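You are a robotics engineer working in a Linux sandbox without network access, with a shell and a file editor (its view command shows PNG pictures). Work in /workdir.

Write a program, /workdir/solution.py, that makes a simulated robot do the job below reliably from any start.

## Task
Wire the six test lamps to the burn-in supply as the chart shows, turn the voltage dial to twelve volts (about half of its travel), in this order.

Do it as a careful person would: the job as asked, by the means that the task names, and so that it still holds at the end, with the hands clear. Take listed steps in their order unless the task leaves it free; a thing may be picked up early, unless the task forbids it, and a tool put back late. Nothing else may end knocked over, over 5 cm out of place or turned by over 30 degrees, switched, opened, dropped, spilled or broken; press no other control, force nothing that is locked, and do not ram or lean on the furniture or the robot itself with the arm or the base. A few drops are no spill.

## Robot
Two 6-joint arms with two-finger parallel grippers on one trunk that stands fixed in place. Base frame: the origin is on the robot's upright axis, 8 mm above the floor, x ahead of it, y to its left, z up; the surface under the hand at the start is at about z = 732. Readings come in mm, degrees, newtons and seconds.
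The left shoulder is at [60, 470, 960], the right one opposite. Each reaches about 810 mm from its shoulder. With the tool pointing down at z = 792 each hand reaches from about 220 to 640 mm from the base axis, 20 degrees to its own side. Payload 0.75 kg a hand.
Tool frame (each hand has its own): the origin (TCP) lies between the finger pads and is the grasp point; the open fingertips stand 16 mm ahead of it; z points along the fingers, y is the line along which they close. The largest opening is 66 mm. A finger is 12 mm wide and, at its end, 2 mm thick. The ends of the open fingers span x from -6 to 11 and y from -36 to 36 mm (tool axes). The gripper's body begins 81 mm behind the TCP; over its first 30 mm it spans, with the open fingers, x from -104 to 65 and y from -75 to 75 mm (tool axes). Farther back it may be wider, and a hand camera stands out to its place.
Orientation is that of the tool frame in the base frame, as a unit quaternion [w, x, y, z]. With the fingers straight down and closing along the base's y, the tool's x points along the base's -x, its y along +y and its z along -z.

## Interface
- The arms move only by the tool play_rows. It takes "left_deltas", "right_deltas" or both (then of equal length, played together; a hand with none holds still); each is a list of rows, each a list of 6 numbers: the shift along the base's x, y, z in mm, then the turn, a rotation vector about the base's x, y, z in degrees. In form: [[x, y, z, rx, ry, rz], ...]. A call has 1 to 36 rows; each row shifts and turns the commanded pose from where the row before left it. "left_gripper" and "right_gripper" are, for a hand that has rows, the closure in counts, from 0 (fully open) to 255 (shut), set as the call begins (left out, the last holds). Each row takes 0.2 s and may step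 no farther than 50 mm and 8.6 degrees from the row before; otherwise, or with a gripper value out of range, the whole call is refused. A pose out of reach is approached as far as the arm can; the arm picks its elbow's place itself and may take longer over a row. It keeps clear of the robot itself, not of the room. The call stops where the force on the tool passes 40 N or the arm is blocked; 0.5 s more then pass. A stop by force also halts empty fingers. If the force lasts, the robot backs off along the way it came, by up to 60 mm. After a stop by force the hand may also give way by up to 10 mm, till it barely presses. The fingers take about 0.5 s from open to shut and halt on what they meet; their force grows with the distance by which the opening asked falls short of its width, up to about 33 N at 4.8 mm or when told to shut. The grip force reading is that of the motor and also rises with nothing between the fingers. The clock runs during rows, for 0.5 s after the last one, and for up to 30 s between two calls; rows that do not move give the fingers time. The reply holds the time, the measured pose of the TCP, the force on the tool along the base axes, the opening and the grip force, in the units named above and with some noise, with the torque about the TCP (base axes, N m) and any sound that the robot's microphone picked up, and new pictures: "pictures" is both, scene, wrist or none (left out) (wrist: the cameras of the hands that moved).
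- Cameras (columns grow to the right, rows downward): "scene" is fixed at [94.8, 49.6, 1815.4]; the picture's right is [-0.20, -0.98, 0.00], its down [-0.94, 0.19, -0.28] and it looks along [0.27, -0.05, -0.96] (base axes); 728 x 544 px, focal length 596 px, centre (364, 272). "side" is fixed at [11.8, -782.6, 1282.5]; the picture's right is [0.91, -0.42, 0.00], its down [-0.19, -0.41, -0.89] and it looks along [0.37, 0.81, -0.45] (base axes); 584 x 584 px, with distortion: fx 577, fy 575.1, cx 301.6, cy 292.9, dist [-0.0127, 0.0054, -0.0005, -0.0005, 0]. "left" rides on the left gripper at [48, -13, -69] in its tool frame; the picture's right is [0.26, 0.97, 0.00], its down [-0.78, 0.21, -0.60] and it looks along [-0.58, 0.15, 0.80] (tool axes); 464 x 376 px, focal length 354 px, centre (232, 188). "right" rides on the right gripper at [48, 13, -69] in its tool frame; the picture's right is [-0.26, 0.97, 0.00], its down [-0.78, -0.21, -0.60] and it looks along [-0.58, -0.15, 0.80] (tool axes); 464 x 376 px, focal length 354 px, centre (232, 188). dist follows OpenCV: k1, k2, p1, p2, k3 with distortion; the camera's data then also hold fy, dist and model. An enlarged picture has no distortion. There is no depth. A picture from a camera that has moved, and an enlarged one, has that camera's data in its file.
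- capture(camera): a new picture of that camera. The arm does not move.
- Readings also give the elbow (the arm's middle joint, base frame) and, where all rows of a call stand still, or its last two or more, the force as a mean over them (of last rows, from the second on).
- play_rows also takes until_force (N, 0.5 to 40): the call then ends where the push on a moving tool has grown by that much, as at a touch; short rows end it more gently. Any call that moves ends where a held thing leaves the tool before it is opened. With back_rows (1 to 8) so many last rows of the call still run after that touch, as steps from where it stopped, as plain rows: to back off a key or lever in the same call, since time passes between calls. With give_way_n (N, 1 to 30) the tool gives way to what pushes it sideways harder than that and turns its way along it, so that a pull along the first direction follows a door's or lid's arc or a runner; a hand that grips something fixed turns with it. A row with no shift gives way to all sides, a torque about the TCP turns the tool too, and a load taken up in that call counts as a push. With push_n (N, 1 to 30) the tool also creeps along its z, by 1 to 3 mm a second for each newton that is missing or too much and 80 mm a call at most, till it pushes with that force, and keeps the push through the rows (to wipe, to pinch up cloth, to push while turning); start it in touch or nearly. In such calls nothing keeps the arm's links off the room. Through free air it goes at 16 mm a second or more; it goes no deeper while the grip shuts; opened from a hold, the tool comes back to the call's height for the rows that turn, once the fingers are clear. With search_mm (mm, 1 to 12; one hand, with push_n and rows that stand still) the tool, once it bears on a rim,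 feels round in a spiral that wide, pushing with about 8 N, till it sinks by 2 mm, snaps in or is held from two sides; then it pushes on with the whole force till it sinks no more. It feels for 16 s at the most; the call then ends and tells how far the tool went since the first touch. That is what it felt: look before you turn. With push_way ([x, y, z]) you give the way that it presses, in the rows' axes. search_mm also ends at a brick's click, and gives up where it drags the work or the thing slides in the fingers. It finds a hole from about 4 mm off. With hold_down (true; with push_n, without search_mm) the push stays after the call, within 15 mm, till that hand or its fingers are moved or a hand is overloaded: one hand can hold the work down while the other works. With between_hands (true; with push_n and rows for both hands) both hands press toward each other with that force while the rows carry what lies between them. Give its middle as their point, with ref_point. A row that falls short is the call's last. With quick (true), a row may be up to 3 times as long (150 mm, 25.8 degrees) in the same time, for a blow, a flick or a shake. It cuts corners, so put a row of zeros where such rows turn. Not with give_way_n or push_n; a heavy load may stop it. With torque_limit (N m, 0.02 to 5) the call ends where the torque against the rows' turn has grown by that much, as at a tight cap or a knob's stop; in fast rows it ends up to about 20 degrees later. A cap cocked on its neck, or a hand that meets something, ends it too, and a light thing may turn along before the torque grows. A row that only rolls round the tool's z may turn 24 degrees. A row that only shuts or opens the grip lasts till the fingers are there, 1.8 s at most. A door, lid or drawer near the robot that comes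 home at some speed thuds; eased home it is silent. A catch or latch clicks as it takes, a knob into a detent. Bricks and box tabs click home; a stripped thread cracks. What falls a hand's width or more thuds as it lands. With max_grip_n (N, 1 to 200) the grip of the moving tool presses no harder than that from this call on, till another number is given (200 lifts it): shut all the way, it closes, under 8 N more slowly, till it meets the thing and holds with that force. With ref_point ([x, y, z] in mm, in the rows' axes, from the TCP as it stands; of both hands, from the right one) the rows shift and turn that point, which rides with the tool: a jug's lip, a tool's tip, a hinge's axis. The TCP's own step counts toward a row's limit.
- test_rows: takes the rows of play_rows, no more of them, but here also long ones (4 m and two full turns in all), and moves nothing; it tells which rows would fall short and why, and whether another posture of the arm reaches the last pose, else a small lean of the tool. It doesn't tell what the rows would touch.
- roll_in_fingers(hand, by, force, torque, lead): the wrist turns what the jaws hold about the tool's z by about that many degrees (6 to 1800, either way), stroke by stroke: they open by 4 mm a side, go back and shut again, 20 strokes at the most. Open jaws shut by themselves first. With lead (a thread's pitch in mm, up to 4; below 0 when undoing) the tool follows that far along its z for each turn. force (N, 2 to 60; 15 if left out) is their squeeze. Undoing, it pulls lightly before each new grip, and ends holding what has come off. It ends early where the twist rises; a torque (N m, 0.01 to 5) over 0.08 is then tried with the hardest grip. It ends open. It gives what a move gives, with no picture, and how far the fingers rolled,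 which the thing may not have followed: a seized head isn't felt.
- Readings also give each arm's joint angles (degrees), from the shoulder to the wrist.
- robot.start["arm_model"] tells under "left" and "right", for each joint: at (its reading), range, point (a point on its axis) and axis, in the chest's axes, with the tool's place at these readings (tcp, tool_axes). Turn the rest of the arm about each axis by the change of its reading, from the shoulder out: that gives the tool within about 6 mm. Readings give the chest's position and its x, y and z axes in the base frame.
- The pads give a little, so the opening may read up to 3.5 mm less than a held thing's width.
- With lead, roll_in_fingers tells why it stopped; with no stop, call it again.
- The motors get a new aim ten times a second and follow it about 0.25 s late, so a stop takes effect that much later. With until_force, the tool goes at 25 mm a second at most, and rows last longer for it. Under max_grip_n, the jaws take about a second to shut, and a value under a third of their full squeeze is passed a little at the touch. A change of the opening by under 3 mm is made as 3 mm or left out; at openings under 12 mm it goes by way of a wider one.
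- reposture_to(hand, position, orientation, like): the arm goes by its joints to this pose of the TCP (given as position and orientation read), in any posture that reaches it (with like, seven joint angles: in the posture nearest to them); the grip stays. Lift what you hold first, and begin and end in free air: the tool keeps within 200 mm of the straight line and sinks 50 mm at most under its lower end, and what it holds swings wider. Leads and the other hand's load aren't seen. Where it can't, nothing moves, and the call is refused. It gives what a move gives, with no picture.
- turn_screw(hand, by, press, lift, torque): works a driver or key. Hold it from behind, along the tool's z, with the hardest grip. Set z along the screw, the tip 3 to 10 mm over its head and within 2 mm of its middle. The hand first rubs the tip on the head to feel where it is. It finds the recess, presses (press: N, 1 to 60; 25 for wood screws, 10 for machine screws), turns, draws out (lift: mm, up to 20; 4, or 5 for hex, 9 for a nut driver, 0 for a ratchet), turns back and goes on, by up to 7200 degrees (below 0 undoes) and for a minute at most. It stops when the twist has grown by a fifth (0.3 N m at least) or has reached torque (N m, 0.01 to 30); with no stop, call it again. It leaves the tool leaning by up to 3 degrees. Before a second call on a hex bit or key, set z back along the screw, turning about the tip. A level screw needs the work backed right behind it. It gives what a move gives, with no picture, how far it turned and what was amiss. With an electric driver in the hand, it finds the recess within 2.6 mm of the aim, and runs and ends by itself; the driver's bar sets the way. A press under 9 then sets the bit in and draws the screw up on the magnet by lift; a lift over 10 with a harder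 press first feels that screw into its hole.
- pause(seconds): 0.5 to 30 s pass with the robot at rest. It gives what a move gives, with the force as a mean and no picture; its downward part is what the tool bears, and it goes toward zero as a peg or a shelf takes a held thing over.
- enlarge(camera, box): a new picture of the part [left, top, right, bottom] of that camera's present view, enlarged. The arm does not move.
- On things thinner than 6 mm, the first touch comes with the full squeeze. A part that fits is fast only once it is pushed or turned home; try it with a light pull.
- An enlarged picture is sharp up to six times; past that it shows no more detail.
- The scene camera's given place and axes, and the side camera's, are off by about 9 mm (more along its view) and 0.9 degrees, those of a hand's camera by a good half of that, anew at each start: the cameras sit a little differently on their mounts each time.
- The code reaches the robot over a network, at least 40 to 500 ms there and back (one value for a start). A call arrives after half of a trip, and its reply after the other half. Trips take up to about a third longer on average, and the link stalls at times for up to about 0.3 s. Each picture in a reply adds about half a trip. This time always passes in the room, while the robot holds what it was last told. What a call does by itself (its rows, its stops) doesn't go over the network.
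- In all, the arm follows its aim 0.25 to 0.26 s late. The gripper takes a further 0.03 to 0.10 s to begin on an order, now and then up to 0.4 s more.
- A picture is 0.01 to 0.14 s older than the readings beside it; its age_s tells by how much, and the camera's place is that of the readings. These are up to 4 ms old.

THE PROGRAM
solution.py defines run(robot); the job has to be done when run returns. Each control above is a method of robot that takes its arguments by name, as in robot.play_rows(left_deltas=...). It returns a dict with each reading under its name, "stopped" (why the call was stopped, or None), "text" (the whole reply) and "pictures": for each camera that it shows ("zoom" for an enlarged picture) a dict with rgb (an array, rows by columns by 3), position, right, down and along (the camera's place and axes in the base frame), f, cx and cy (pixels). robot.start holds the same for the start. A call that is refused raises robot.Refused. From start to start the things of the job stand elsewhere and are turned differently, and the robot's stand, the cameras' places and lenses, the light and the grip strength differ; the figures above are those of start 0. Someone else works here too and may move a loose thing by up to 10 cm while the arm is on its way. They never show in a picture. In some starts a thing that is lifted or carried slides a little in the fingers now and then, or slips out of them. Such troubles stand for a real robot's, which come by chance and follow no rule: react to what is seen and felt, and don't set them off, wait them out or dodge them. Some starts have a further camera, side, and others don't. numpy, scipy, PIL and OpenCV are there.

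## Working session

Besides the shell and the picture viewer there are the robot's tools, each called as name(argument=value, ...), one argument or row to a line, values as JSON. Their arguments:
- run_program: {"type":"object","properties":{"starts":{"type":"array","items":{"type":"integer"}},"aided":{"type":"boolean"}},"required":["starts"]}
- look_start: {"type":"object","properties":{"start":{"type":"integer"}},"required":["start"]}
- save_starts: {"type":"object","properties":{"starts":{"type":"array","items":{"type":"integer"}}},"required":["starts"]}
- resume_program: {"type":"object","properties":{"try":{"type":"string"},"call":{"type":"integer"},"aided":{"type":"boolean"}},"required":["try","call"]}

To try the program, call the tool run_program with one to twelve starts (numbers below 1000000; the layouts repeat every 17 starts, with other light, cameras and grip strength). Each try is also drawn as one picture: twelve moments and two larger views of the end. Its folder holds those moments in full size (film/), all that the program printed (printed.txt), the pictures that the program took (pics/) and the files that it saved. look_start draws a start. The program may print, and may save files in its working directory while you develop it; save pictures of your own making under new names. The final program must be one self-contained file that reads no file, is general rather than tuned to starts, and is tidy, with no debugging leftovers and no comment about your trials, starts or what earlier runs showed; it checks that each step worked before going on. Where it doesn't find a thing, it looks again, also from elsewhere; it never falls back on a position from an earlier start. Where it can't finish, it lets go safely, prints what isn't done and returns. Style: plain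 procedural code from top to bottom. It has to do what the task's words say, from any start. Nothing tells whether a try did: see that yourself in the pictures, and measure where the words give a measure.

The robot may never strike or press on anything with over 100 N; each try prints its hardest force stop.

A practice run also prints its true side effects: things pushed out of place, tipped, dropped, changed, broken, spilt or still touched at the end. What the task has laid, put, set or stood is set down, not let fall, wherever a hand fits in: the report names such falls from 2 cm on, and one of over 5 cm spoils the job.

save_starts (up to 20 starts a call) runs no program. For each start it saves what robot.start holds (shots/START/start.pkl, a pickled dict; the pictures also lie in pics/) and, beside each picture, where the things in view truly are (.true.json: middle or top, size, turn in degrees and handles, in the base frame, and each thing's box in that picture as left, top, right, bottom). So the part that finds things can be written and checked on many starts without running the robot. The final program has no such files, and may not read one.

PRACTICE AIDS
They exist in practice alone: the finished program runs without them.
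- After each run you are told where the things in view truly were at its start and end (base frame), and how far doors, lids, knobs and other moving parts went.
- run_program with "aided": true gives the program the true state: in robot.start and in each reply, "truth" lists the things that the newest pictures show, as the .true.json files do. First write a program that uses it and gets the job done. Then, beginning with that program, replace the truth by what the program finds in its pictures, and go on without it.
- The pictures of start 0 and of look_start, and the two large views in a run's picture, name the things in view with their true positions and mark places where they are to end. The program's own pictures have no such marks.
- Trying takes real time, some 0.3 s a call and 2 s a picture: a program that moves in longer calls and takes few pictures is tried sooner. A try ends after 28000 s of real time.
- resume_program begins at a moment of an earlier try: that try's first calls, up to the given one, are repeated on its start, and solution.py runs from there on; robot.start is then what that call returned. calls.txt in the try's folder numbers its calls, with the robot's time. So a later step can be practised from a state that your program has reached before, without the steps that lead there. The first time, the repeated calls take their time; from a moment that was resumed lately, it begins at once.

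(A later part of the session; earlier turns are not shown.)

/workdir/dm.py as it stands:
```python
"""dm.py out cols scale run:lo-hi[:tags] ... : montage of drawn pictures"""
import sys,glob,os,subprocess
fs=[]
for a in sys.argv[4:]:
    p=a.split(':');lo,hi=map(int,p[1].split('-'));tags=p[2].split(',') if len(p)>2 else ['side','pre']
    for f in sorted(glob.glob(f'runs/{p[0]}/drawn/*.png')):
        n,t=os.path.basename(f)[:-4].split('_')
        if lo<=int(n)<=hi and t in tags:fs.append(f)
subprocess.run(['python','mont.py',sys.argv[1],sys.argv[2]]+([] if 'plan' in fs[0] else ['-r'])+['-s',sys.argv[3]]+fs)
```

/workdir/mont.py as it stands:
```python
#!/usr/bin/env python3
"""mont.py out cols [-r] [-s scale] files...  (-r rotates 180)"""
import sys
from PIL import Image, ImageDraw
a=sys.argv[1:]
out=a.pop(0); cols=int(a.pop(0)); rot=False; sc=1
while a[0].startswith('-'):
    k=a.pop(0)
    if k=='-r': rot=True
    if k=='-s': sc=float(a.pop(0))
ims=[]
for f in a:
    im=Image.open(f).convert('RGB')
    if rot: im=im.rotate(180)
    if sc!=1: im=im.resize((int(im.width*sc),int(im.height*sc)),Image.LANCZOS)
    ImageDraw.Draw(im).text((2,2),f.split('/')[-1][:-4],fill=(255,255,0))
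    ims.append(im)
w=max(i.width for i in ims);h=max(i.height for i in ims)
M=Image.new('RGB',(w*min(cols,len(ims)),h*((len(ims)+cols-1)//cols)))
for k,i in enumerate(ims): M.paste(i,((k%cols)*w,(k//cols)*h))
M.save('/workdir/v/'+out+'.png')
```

View /workdir/v/a.png

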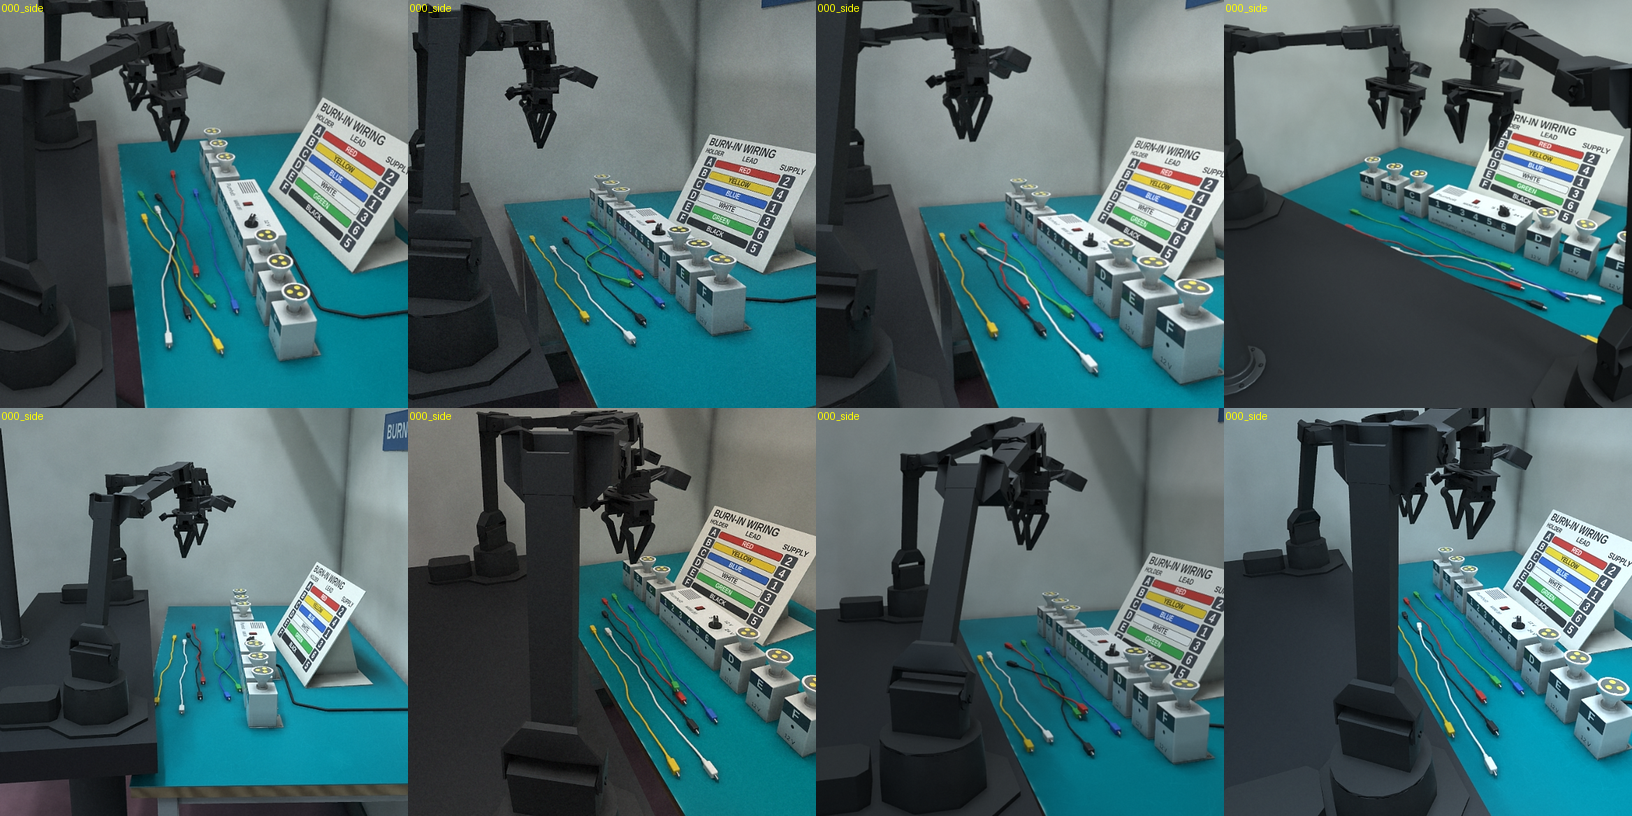

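View /workdir/v/b.png

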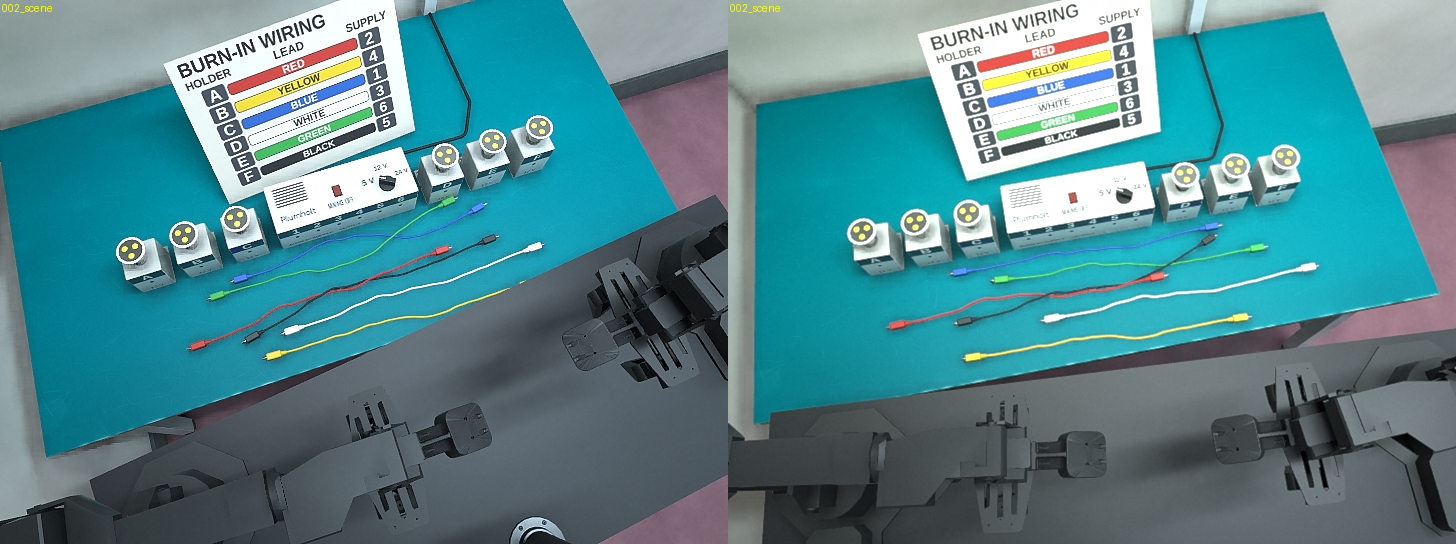

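```bash
cd /workdir && python dm.py p0 3 0.5 016_start35:0-510:plan 016_start46:0-650:plan; python dm.py p1 3 0.5 016_start36:0-530:plan 016_start44:0-480:plan
```

```text
(no output)
```

View /workdir/v/p0.png

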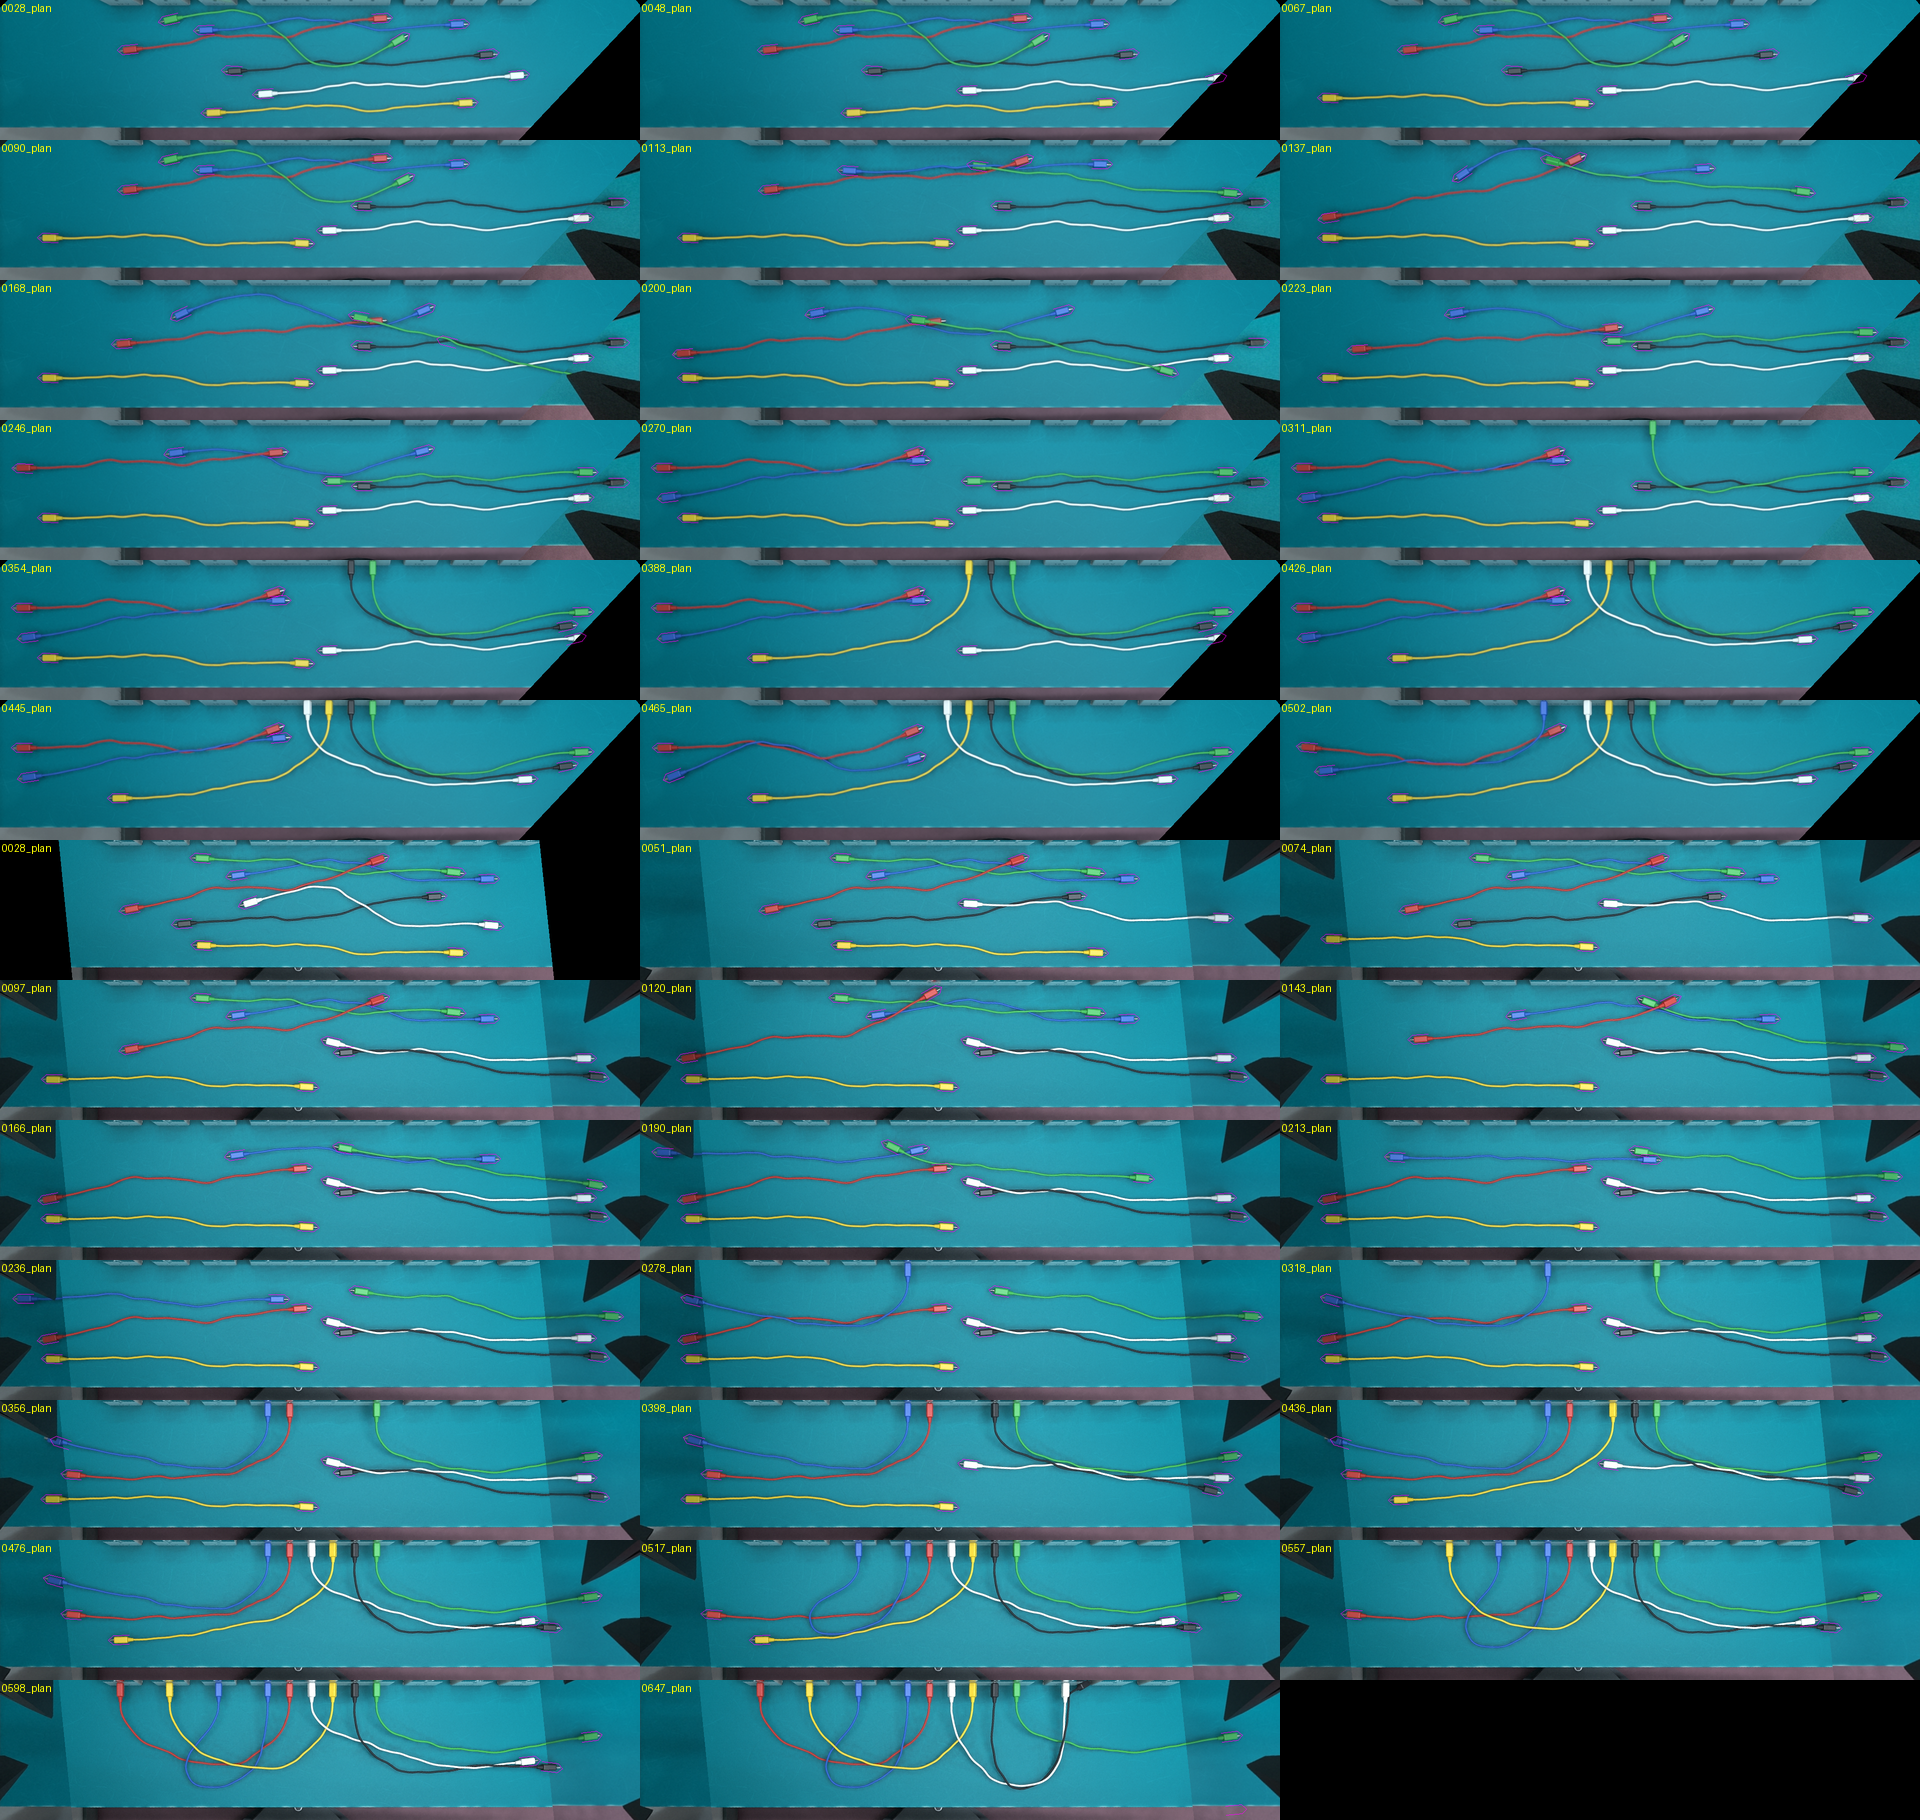

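View /workdir/v/p1.png

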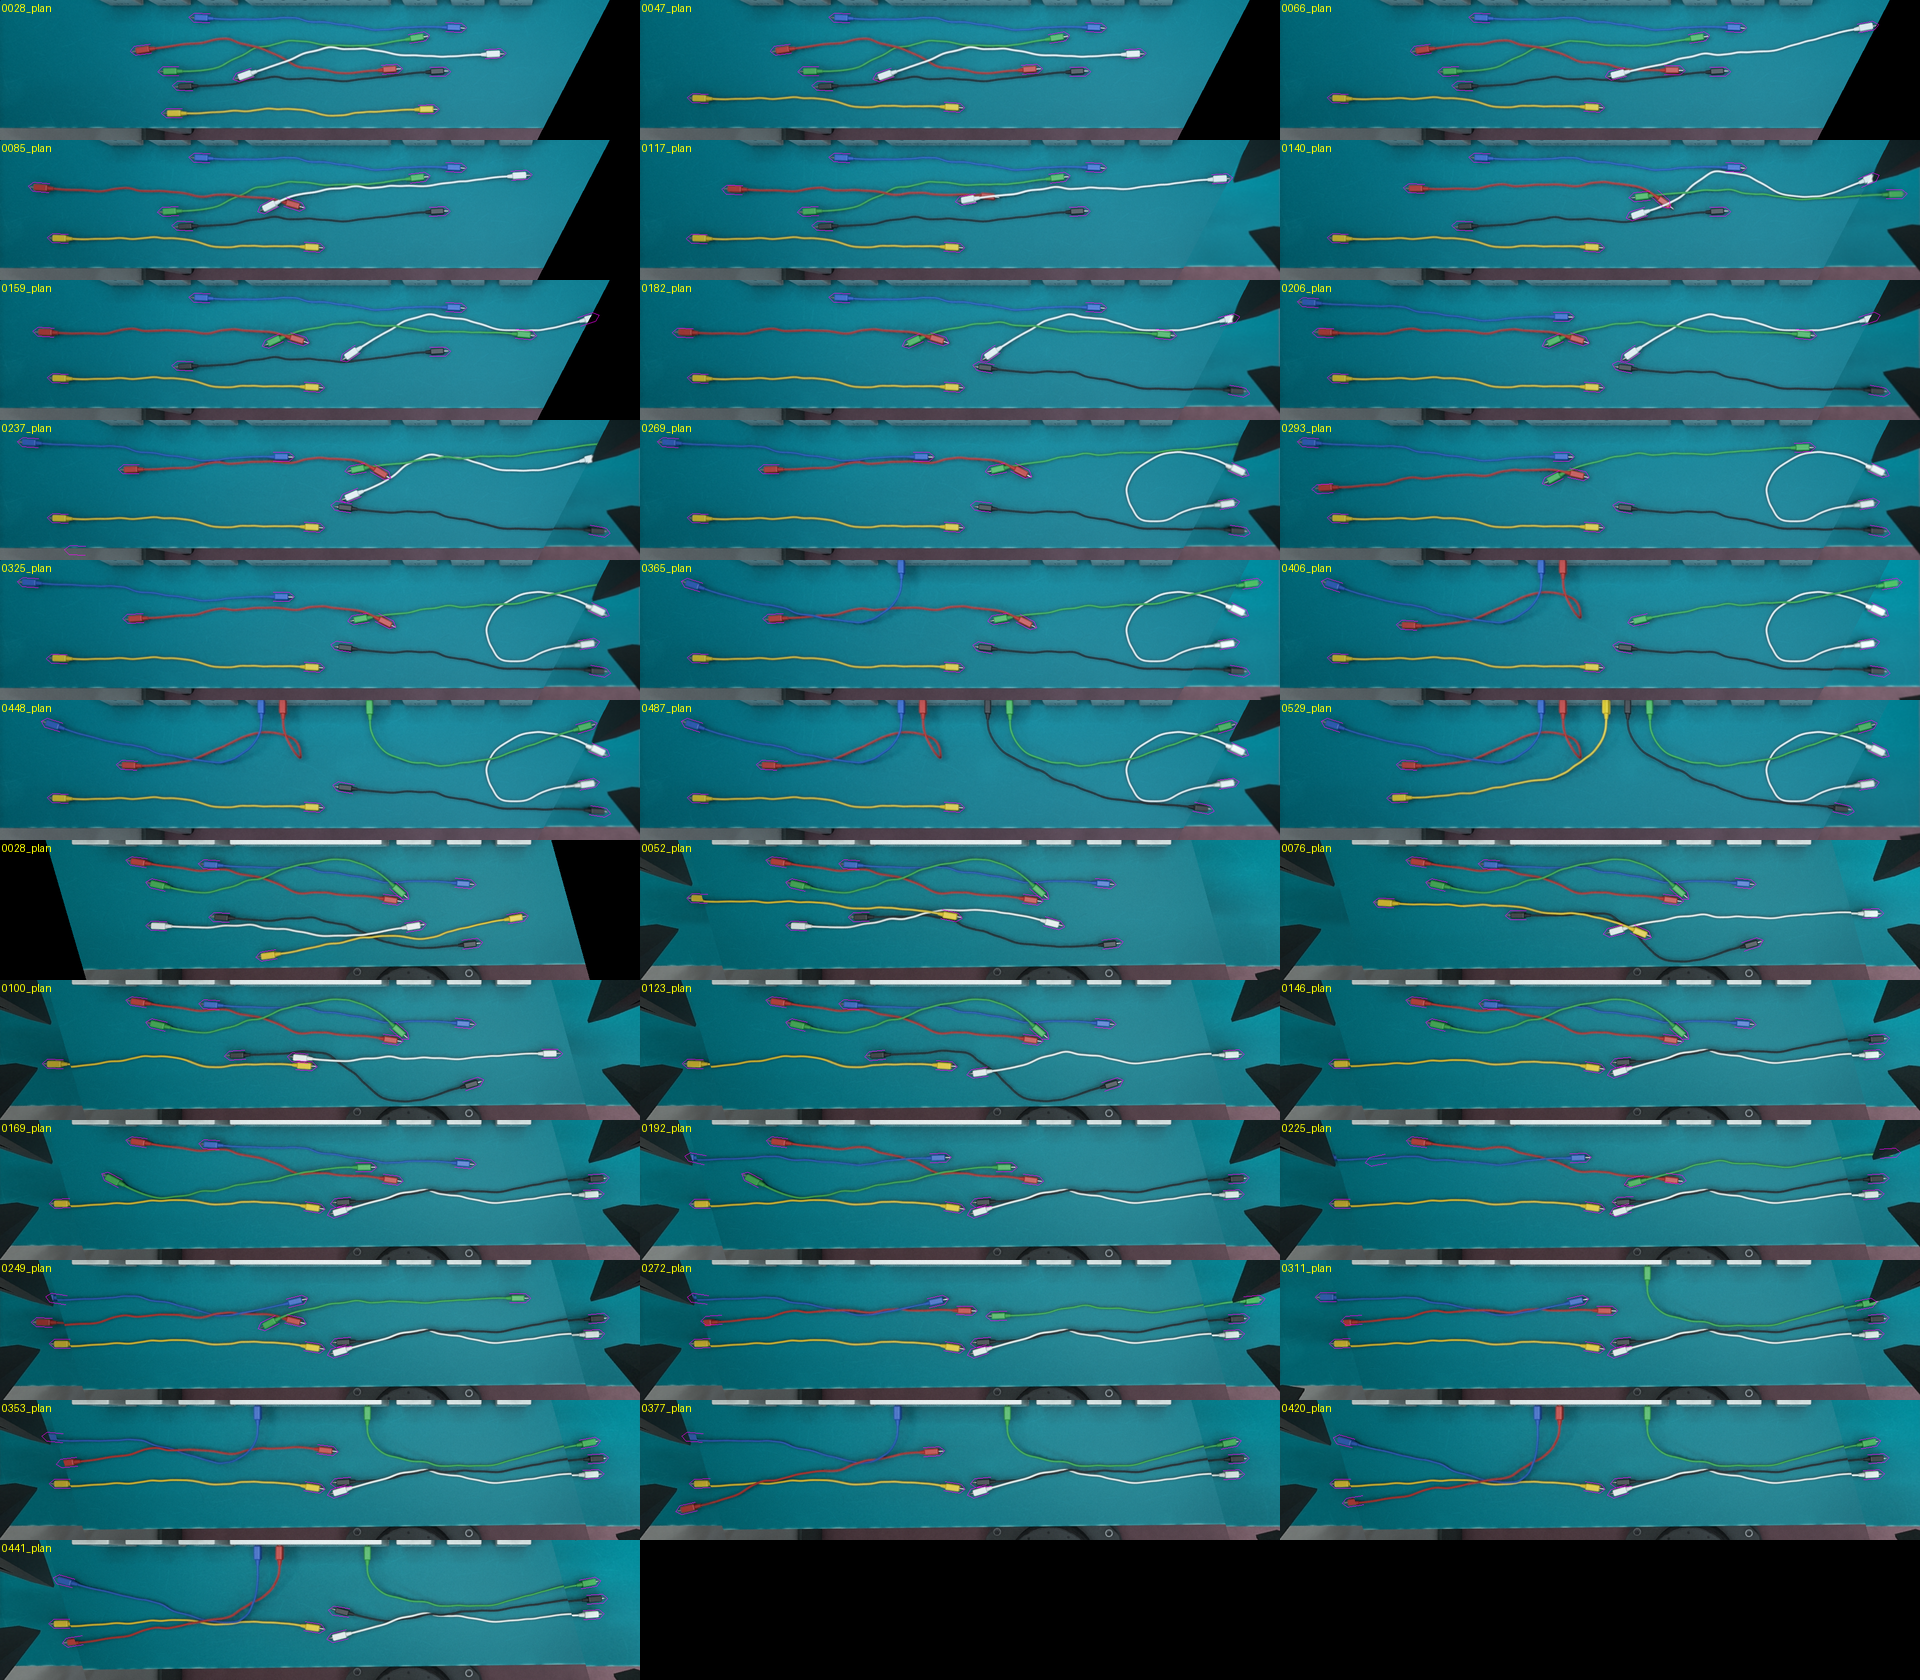

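```bash
cd /workdir && wc -l src/*.py && cat src/a_base.py src/b_arm.py
```

```text
  159 src/a_base.py
  203 src/b_arm.py
  217 src/c_rig.py
  132 src/d_plug.py
   96 src/e_start.py
  295 src/f_plan.py
  444 src/g_skill.py
   72 src/h_dial.py
    7 src/z_run.py
 1625 total
"""Wires the six test lamps to the burn-in supply, then sets its dial to twelve volts.

Lengths are in mm and poses are 4x4 matrices. Places are in the bench frame unless said
otherwise: its origin lies on the bench under the middle of the supply's front face, x points
into that face, y to the left and z up. A plug's own frame has its origin in the middle of its
body and x along its pin.
"""
from types import SimpleNamespace

import cv2
import numpy as np
from numpy.linalg import inv, norm
from scipy.optimize import least_squares
from scipy.sparse import diags
from scipy.sparse.csgraph import dijkstra
from scipy.spatial.transform import Rotation
import sys; sys.path.insert(0, '/workdir'); from hooks import *  #DEV

X, Y, Z = np.eye(3)

# The wiring chart: each lead's colour, with its lamp holder and its socket on the supply.
CHART = {"red": "A2", "yellow": "B4", "blue": "C1", "white": "D3", "green": "E6", "black": "F5"}

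# The rig: the supply and the lamp holders are screwed down in one row.
SOCKET_Y = {"A": 390., "B": 295., "C": 200., "D": -200., "E": -295., "F": -390.,
            "1": 105., "2": 63., "3": 21., "4": -21., "5": -63., "6": -105.}
SOCKET_Z, SOCKET_RADIUS = 45., 3.3
FACE_FOOT, BAND_FOOT, BAND_TOP, BOX_TOP = 5.1, 58.1, 85.45, 87.
FACES = [(0., 138.4)] + [(SOCKET_Y[name], 31.4) for name in "ABCDEF"]
BENCH_FRONT, BENCH_SIDE, USUAL_HEIGHT = -245., 645., 738.

# A plug, measured from the middle of its body.
PLUG_HALF = np.array([14., 6.5, 6.5])
PIN_END = 24.
# A lead that lies stretched out, from the middle of one plug to the middle of the other.
LEAD_LENGTH = 495.
# A pin that has got this far past the front of a box is in the bore of its socket.
BORE_DEPTH = 4.

# The tool's frame is taken between the ends of the fingers; this is their place from the TCP.
FINGERTIPS = np.array([3.5, 0., 16.5])
STILL = [0.] * 6


# ---------------------------------------------------------------- geometry

def unit(vectors):
    return vectors / np.maximum(norm(vectors, axis=-1, keepdims=True), 1e-9)


def grid(*axes):
    """Every combination of the axes' values, one to a row."""
    return np.stack(np.meshgrid(*axes, indexing="ij"), -1).reshape(-1, len(axes)).astype(float)


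def spin(axis, angle):
    """Rotation matrices about the coordinate axis with this index."""
    i, j = (axis + 1) % 3, (axis + 2) % 3
    matrix = np.zeros(np.shape(angle) + (3, 3))
    matrix[..., axis, axis] = 1
    matrix[..., i, i] = matrix[..., j, j] = np.cos(angle)
    matrix[..., j, i], matrix[..., i, j] = np.sin(angle), -np.sin(angle)
    return matrix


def turn(vector):
    return Rotation.from_rotvec(vector).as_matrix()


def turn_between(first, second):
    """The rotation vector that takes the first pose's axes to the second's."""
    return Rotation.from_matrix(second[..., :3, :3] @ first[..., :3, :3].swapaxes(-1, -2)).as_rotvec()


def frame(position=(0, 0, 0), rotation=np.eye(3)):
    pose = np.zeros(np.broadcast_shapes(np.shape(position)[:-1], np.shape(rotation)[:-2]) + (4, 4))
    pose[..., :3, :3], pose[..., :3, 3], pose[..., 3, 3] = rotation, position, 1
    return pose


def place(pose):
    return pose[..., :3, 3]


def shifted(pose, shift):
    return frame(shift) @ pose


def transform(pose, points):
    return np.asarray(points, float) @ pose[..., :3, :3].swapaxes(-1, -2) + pose[..., None, :3, 3]


def difference(first, second):
    """Shift and rotation vector from the first pose to the second."""
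    return np.concatenate([place(second) - place(first), turn_between(first, second)], -1)


def heading(pose):
    return np.arctan2(pose[..., 1, 0], pose[..., 0, 0])


def attitude(yaw, tilt, roll=0.):
    """Tool axes: fingers down, tilted forward, rolled sideways, then turned (degrees)."""
    return spin(2, np.radians(yaw)) @ spin(0, np.radians(roll)) @ spin(1, np.radians(180 - tilt))


# ---------------------------------------------------------------- pictures

def reported_pose(picture):
    axes = np.transpose([picture["right"], picture["down"], picture["along"]])
    return frame(picture["position"], Rotation.from_matrix(axes).as_matrix())


def make_view(picture, pose):
    """A picture with its camera's pose; `clear` marks the pixels that the robot does not cover."""
    rgb = np.ascontiguousarray(picture["rgb"], np.uint8)
    return SimpleNamespace(rgb=rgb, pose=pose, focal=picture["f"], clear=np.ones(rgb.shape[:2], np.float32),
                           centre=np.array([picture["cx"], picture["cy"]]) - .5)


def reposed(view, pose):
    return SimpleNamespace(**{**vars(view), "pose": pose})


def project(view, points):
    local = (np.asarray(points, float) - place(view.pose)) @ view.pose[:3, :3]
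    return local[..., :2] / np.maximum(local[..., 2:], 1.) * view.focal + view.centre


def sample(image, pixels):
    """The image's values at these pixels; zero outside it."""
    count = pixels.size // 2
    table = np.zeros((count // 1024 + 1, 1024, 2), np.float32)
    table.reshape(-1, 2)[:count] = pixels.reshape(-1, 2)
    values = cv2.remap(image, table, None, cv2.INTER_LINEAR, borderMode=cv2.BORDER_CONSTANT)
    return values.reshape((-1,) + image.shape[2:])[:count].reshape(pixels.shape[:-1] + image.shape[2:])


def hide(view, points):
    """Marks what a convex thing with these corners covers."""
    cv2.fillConvexPoly(view.clear, cv2.convexHull(project(view, points).astype(np.int32)), 0)


def blurred(image, sigma):
    return cv2.GaussianBlur(image.astype(np.float32), (0, 0), sigma)


def ramp(values, zero, one):
    return np.clip((values - zero) / (one - zero), 0, 1)


def enlarge(job, camera, view, points):
    """An enlarged view of these points, from a camera that has not moved since it took the view."""
    pixels, size = project(view, points), np.array(view.rgb.shape[1::-1])
    low = np.clip(pixels.min(0), 0, size - 40)
    high = np.clip(pixels.max(0), low + 40, size)
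    reply = job.robot.enlarge(camera=camera, box=[int(edge) for edge in (*low, *high)])
    return make_view(reply["pictures"]["zoom"], view.pose)


# ---------------------------------------------------------------- arms

# How far each joint's aim has to lead it before friction lets it go.
DEAD_BAND = np.radians([.15, 1.05, .33, .1, .15, .15])
# Give of each joint under load, in radians for a N mm.
GIVE = np.radians(1e-3) / np.array([2.4, 7.7, 6.1, 3., 4.2, 2.])
# Spread of an arm's unknowns: joint offsets, sag of four joints, shift and turn of its camera.
ERROR_SPREAD = np.array([.02] * 3 + [.06] * 3 + [.03] * 4 + [6.] * 3 + [.01] * 3)


def read_pose(reply, name):
    w, x, y, z = reply[name + "_orientation"]
    return frame(reply[name + "_position"], Rotation.from_quat([x, y, z, w]).as_matrix())


def make_arm(start, name, side):
    model = start["arm_model"][name]
    chain = np.array([model["point"][1], model["point"][3], model["point"][5], model["tcp"]])
    tool = read_pose(start, name) @ frame(FINGERTIPS)
    arm = SimpleNamespace(name=name, side=side, shoulder=chain[0] + start["chest position"],
                          links=norm(np.diff(chain, axis=0), axis=1), lead=np.zeros(6),
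                          error=np.zeros(len(ERROR_SPREAD)), sightings=[], finger_fit=None,
                          mount=inv(tool) @ reported_pose(start["pictures"][name]))
    read_arm(arm, start)
    return arm


def read_arm(arm, reply):
    arm.joints = inverse_kinematics(arm, read_pose(reply, arm.name))
    arm.width = reply[arm.name + "_width"]
    arm.force = np.array(reply.get(arm.name + "_mean force", reply[arm.name + "_wrist_force"]))


def kinematics(arm, joints):
    """The TCP's pose in the base frame."""
    waist, shoulder, elbow, roll, pitch, twist = np.moveaxis(joints, -1, 0)
    upper = spin(2, waist) @ spin(1, shoulder)
    fore = upper @ spin(1, elbow)
    hand = fore @ spin(2, roll) @ spin(1, pitch) @ spin(2, twist)
    reach = sum(length * link[..., 2] for length, link in zip(arm.links, (upper, fore, hand)))
    return frame(arm.shoulder + reach, hand)


def inverse_kinematics(arm, pose):
    """The joints for a pose in the base frame; the elbow is straight if it is out of reach."""
    upper, fore, hand = arm.links
    x, y, z = np.moveaxis(place(pose) - hand * pose[..., :3, 2] - arm.shoulder, -1, 0)
    waist = np.arctan2(y, x)
    elbow = np.arccos(np.clip((x * x + y * y + z * z - upper ** 2 - fore ** 2) / (2 * upper * fore), -1, 1))
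    shoulder = np.arctan2(np.hypot(x, y), z) - np.arctan2(fore * np.sin(elbow), upper + fore * np.cos(elbow))
    wrist = spin(1, -shoulder - elbow) @ spin(2, -waist) @ pose[..., :3, :3]
    return np.stack([waist, shoulder, elbow, np.arctan2(wrist[..., 1, 2], wrist[..., 0, 2]),
                     np.arccos(np.clip(wrist[..., 2, 2], -1, 1)),
                     np.arctan2(wrist[..., 2, 1], -wrist[..., 2, 0])], -1)


def joint_errors(arm, joints):
    """How far the joints truly stand from their readings: an offset, and sag under the arm's weight."""
    nudged = joints[..., None, :] + np.eye(6) * 1e-4
    lever = (kinematics(arm, nudged)[..., 2, 3] - kinematics(arm, joints)[..., None, 2, 3]) / 1e-4
    return arm.error[:6] + np.r_[0, arm.error[6:10], 0] * lever / 500


def bench_pose(job):
    return frame(job.bench[:3], spin(2, job.bench[3]))


def tool_pose(job, arm, joints=None):
    """Where the tool truly is at these readings, or at the present ones."""
    joints = arm.joints if joints is None else joints
    return inv(bench_pose(job)) @ kinematics(arm, joints + joint_errors(arm, joints)) @ frame(FINGERTIPS)


def joints_for(job, arm, pose):
    """The readings at which the tool truly has this pose."""
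    true = inverse_kinematics(arm, bench_pose(job) @ pose @ frame(-FINGERTIPS))
    return true - joint_errors(arm, true - joint_errors(arm, true))


def comfort(joints):
    """Degrees left before a joint's end, a straight elbow or a straight wrist."""
    low, high = [-160, -80, 20, -160, 14, -168], [160, 78, 160, 160, 120, 168]
    return np.minimum(np.degrees(joints) - low, high - np.degrees(joints)).min(-1)


def camera_mount(arm):
    return frame(place(arm.mount) + arm.error[10:13], turn(arm.error[13:]) @ arm.mount[:3, :3])


def closure(opening):
    """The gripper's counts for an opening."""
    return int(np.clip(round(255 * (1 - opening / 66)), 0, 255))


def route(arm, start, end, step):
    """Joints along a straight line of the tool, with the wrist turning evenly."""
    first, last = kinematics(arm, start), kinematics(arm, end)
    count = int(max(norm(place(last) - place(first)) / step, norm(turn_between(first, last)) / .11,
                    np.abs(end - start).max() / .16)) + 1
    poses = kinematics(arm, np.linspace(start, end, count + 1))
    poses[:, :3, 3] = np.linspace(place(first), place(last), count + 1)
    return list(inverse_kinematics(arm, poses[1:]))


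def rows_between(arm, first, second, least=1):
    row = difference(kinematics(arm, first), kinematics(arm, second))
    row[3:] = np.degrees(row[3:])
    parts = max(least, int(max(norm(row[:3]) / 48, norm(row[3:]) / 8.3)) + 1)
    return [(row / parts).tolist()] * parts


def rows_along(arm, path):
    """Rows that take the joints along the path, each joint led by its dead band; and the last lead."""
    rows, joints, lead = [], arm.joints, arm.lead
    for following in path:
        aim = joints + lead
        change = following - joints
        turning = (np.abs(change) > 4e-4) & (np.sign(change) * lead < DEAD_BAND - .002)
        joints, lead = following, np.where(turning, np.sign(change) * DEAD_BAND, lead)
        rows += rows_between(arm, aim, joints + lead)
    return rows, lead


def remaining_lead(arm, path, lead):
    """The lead after a path: a joint that has followed its aim has stopped near the edge of its dead band."""
    lag = path[-1] + lead - arm.joints
    moved = np.maximum(np.abs(arm.joints - path[0]), np.ptp(path, axis=0) - .03)
    slid = ramp(moved, .001, .003) * ramp(moved, -.03, .015)
    return np.clip(lag + slid * (lead - lag), -DEAD_BAND - .001, DEAD_BAND + .001)


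def send(job, rows, **options):
    """Plays rows, given by the arms' names, and takes the readings; tells why it stopped, if it did."""
    job.reply = job.robot.play_rows(**{name + "_deltas": deltas for name, deltas in rows.items()}, **options)
    job.sounds += job.reply.get("heard") or ""
    for arm in job.arms:
        read_arm(arm, job.reply)
    return job.reply["stopped"]


def play(job, paths, **options):
    """Plays joint paths, given as (arm, path) pairs, together; tells why it stopped, if it did."""
    plans = [(arm, [arm.joints, *path], *rows_along(arm, path)) for arm, path in paths]
    count = max(len(rows) for _, _, rows, _ in plans) + 2
    for first in range(0, count, 36):
        part = {arm.name: (rows + [STILL] * count)[first:min(first + 36, count)] for arm, _, rows, _ in plans}
        stopped = send(job, part, **options)
        if stopped:
            break
    for arm, path, _, lead in plans:
        arm.lead = np.zeros(6) if stopped else remaining_lead(arm, path, lead)
    return stopped


def nudge(job, arm, *changes):
    """Shifts the joints' aim by each change in turn, whether or not they follow; tells why it stopped, if it did."""
    aims = np.cumsum([arm.joints + arm.lead, *changes], 0)
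    rows = [row for first, second in zip(aims, aims[1:]) for row in rows_between(arm, first, second)]
    stopped = send(job, {arm.name: rows + [STILL]})
    arm.lead = np.zeros(6) if stopped else aims[-1] - arm.joints
    return stopped


def set_opening(job, arm, opening):
    send(job, {arm.name: [STILL] * 4}, **{arm.name + "_gripper": closure(opening)})


def path_through(job, arm, poses, step=40.):
    path = [arm.joints]
    for pose in poses:
        path += route(arm, path[-1], joints_for(job, arm, pose), step)
    return path[1:]


def move(job, arm, *poses, step=40., opening=None, **options):
    """Takes the tool through these poses."""
    if opening is not None:
        options[arm.name + "_gripper"] = closure(opening)
    return play(job, [(arm, path_through(job, arm, poses, step))], **options)


def jacobian(job, arm, offset):
    """How a frame that rides with the tool shifts and turns with each joint."""
    nudged = tool_pose(job, arm, arm.joints + np.eye(6) * 1e-4)
    return difference(tool_pose(job, arm) @ offset, nudged @ offset).T / 1e-4


def joint_steps(slopes, wishes, shoulder=True):
    """Joint changes for small shifts and turns, shifts first; without the stiff shoulder they are finer."""
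    weights = np.array([1, 1, 1, 25, 25, 25])
    return (wishes * weights) @ np.linalg.pinv(weights[:, None] * slopes * [1, shoulder, 1, 1, 1, 1]).T


def settle(job, arm, target, offset=np.eye(4), tolerance=.6, tries=3):
    """Corrects what friction has left, for a frame that rides with the tool; the shoulder rests if it can."""
    for _ in range(tries):
        miss = difference(tool_pose(job, arm) @ offset, target)
        slopes = jacobian(job, arm, offset)
        change = joint_steps(slopes, miss, abs(joint_steps(slopes, miss)[1]) > .01)
        if norm(miss[:3]) < tolerance or np.abs(change).max() > .3 or play(job, [(arm, [arm.joints + change])]):
            return
```

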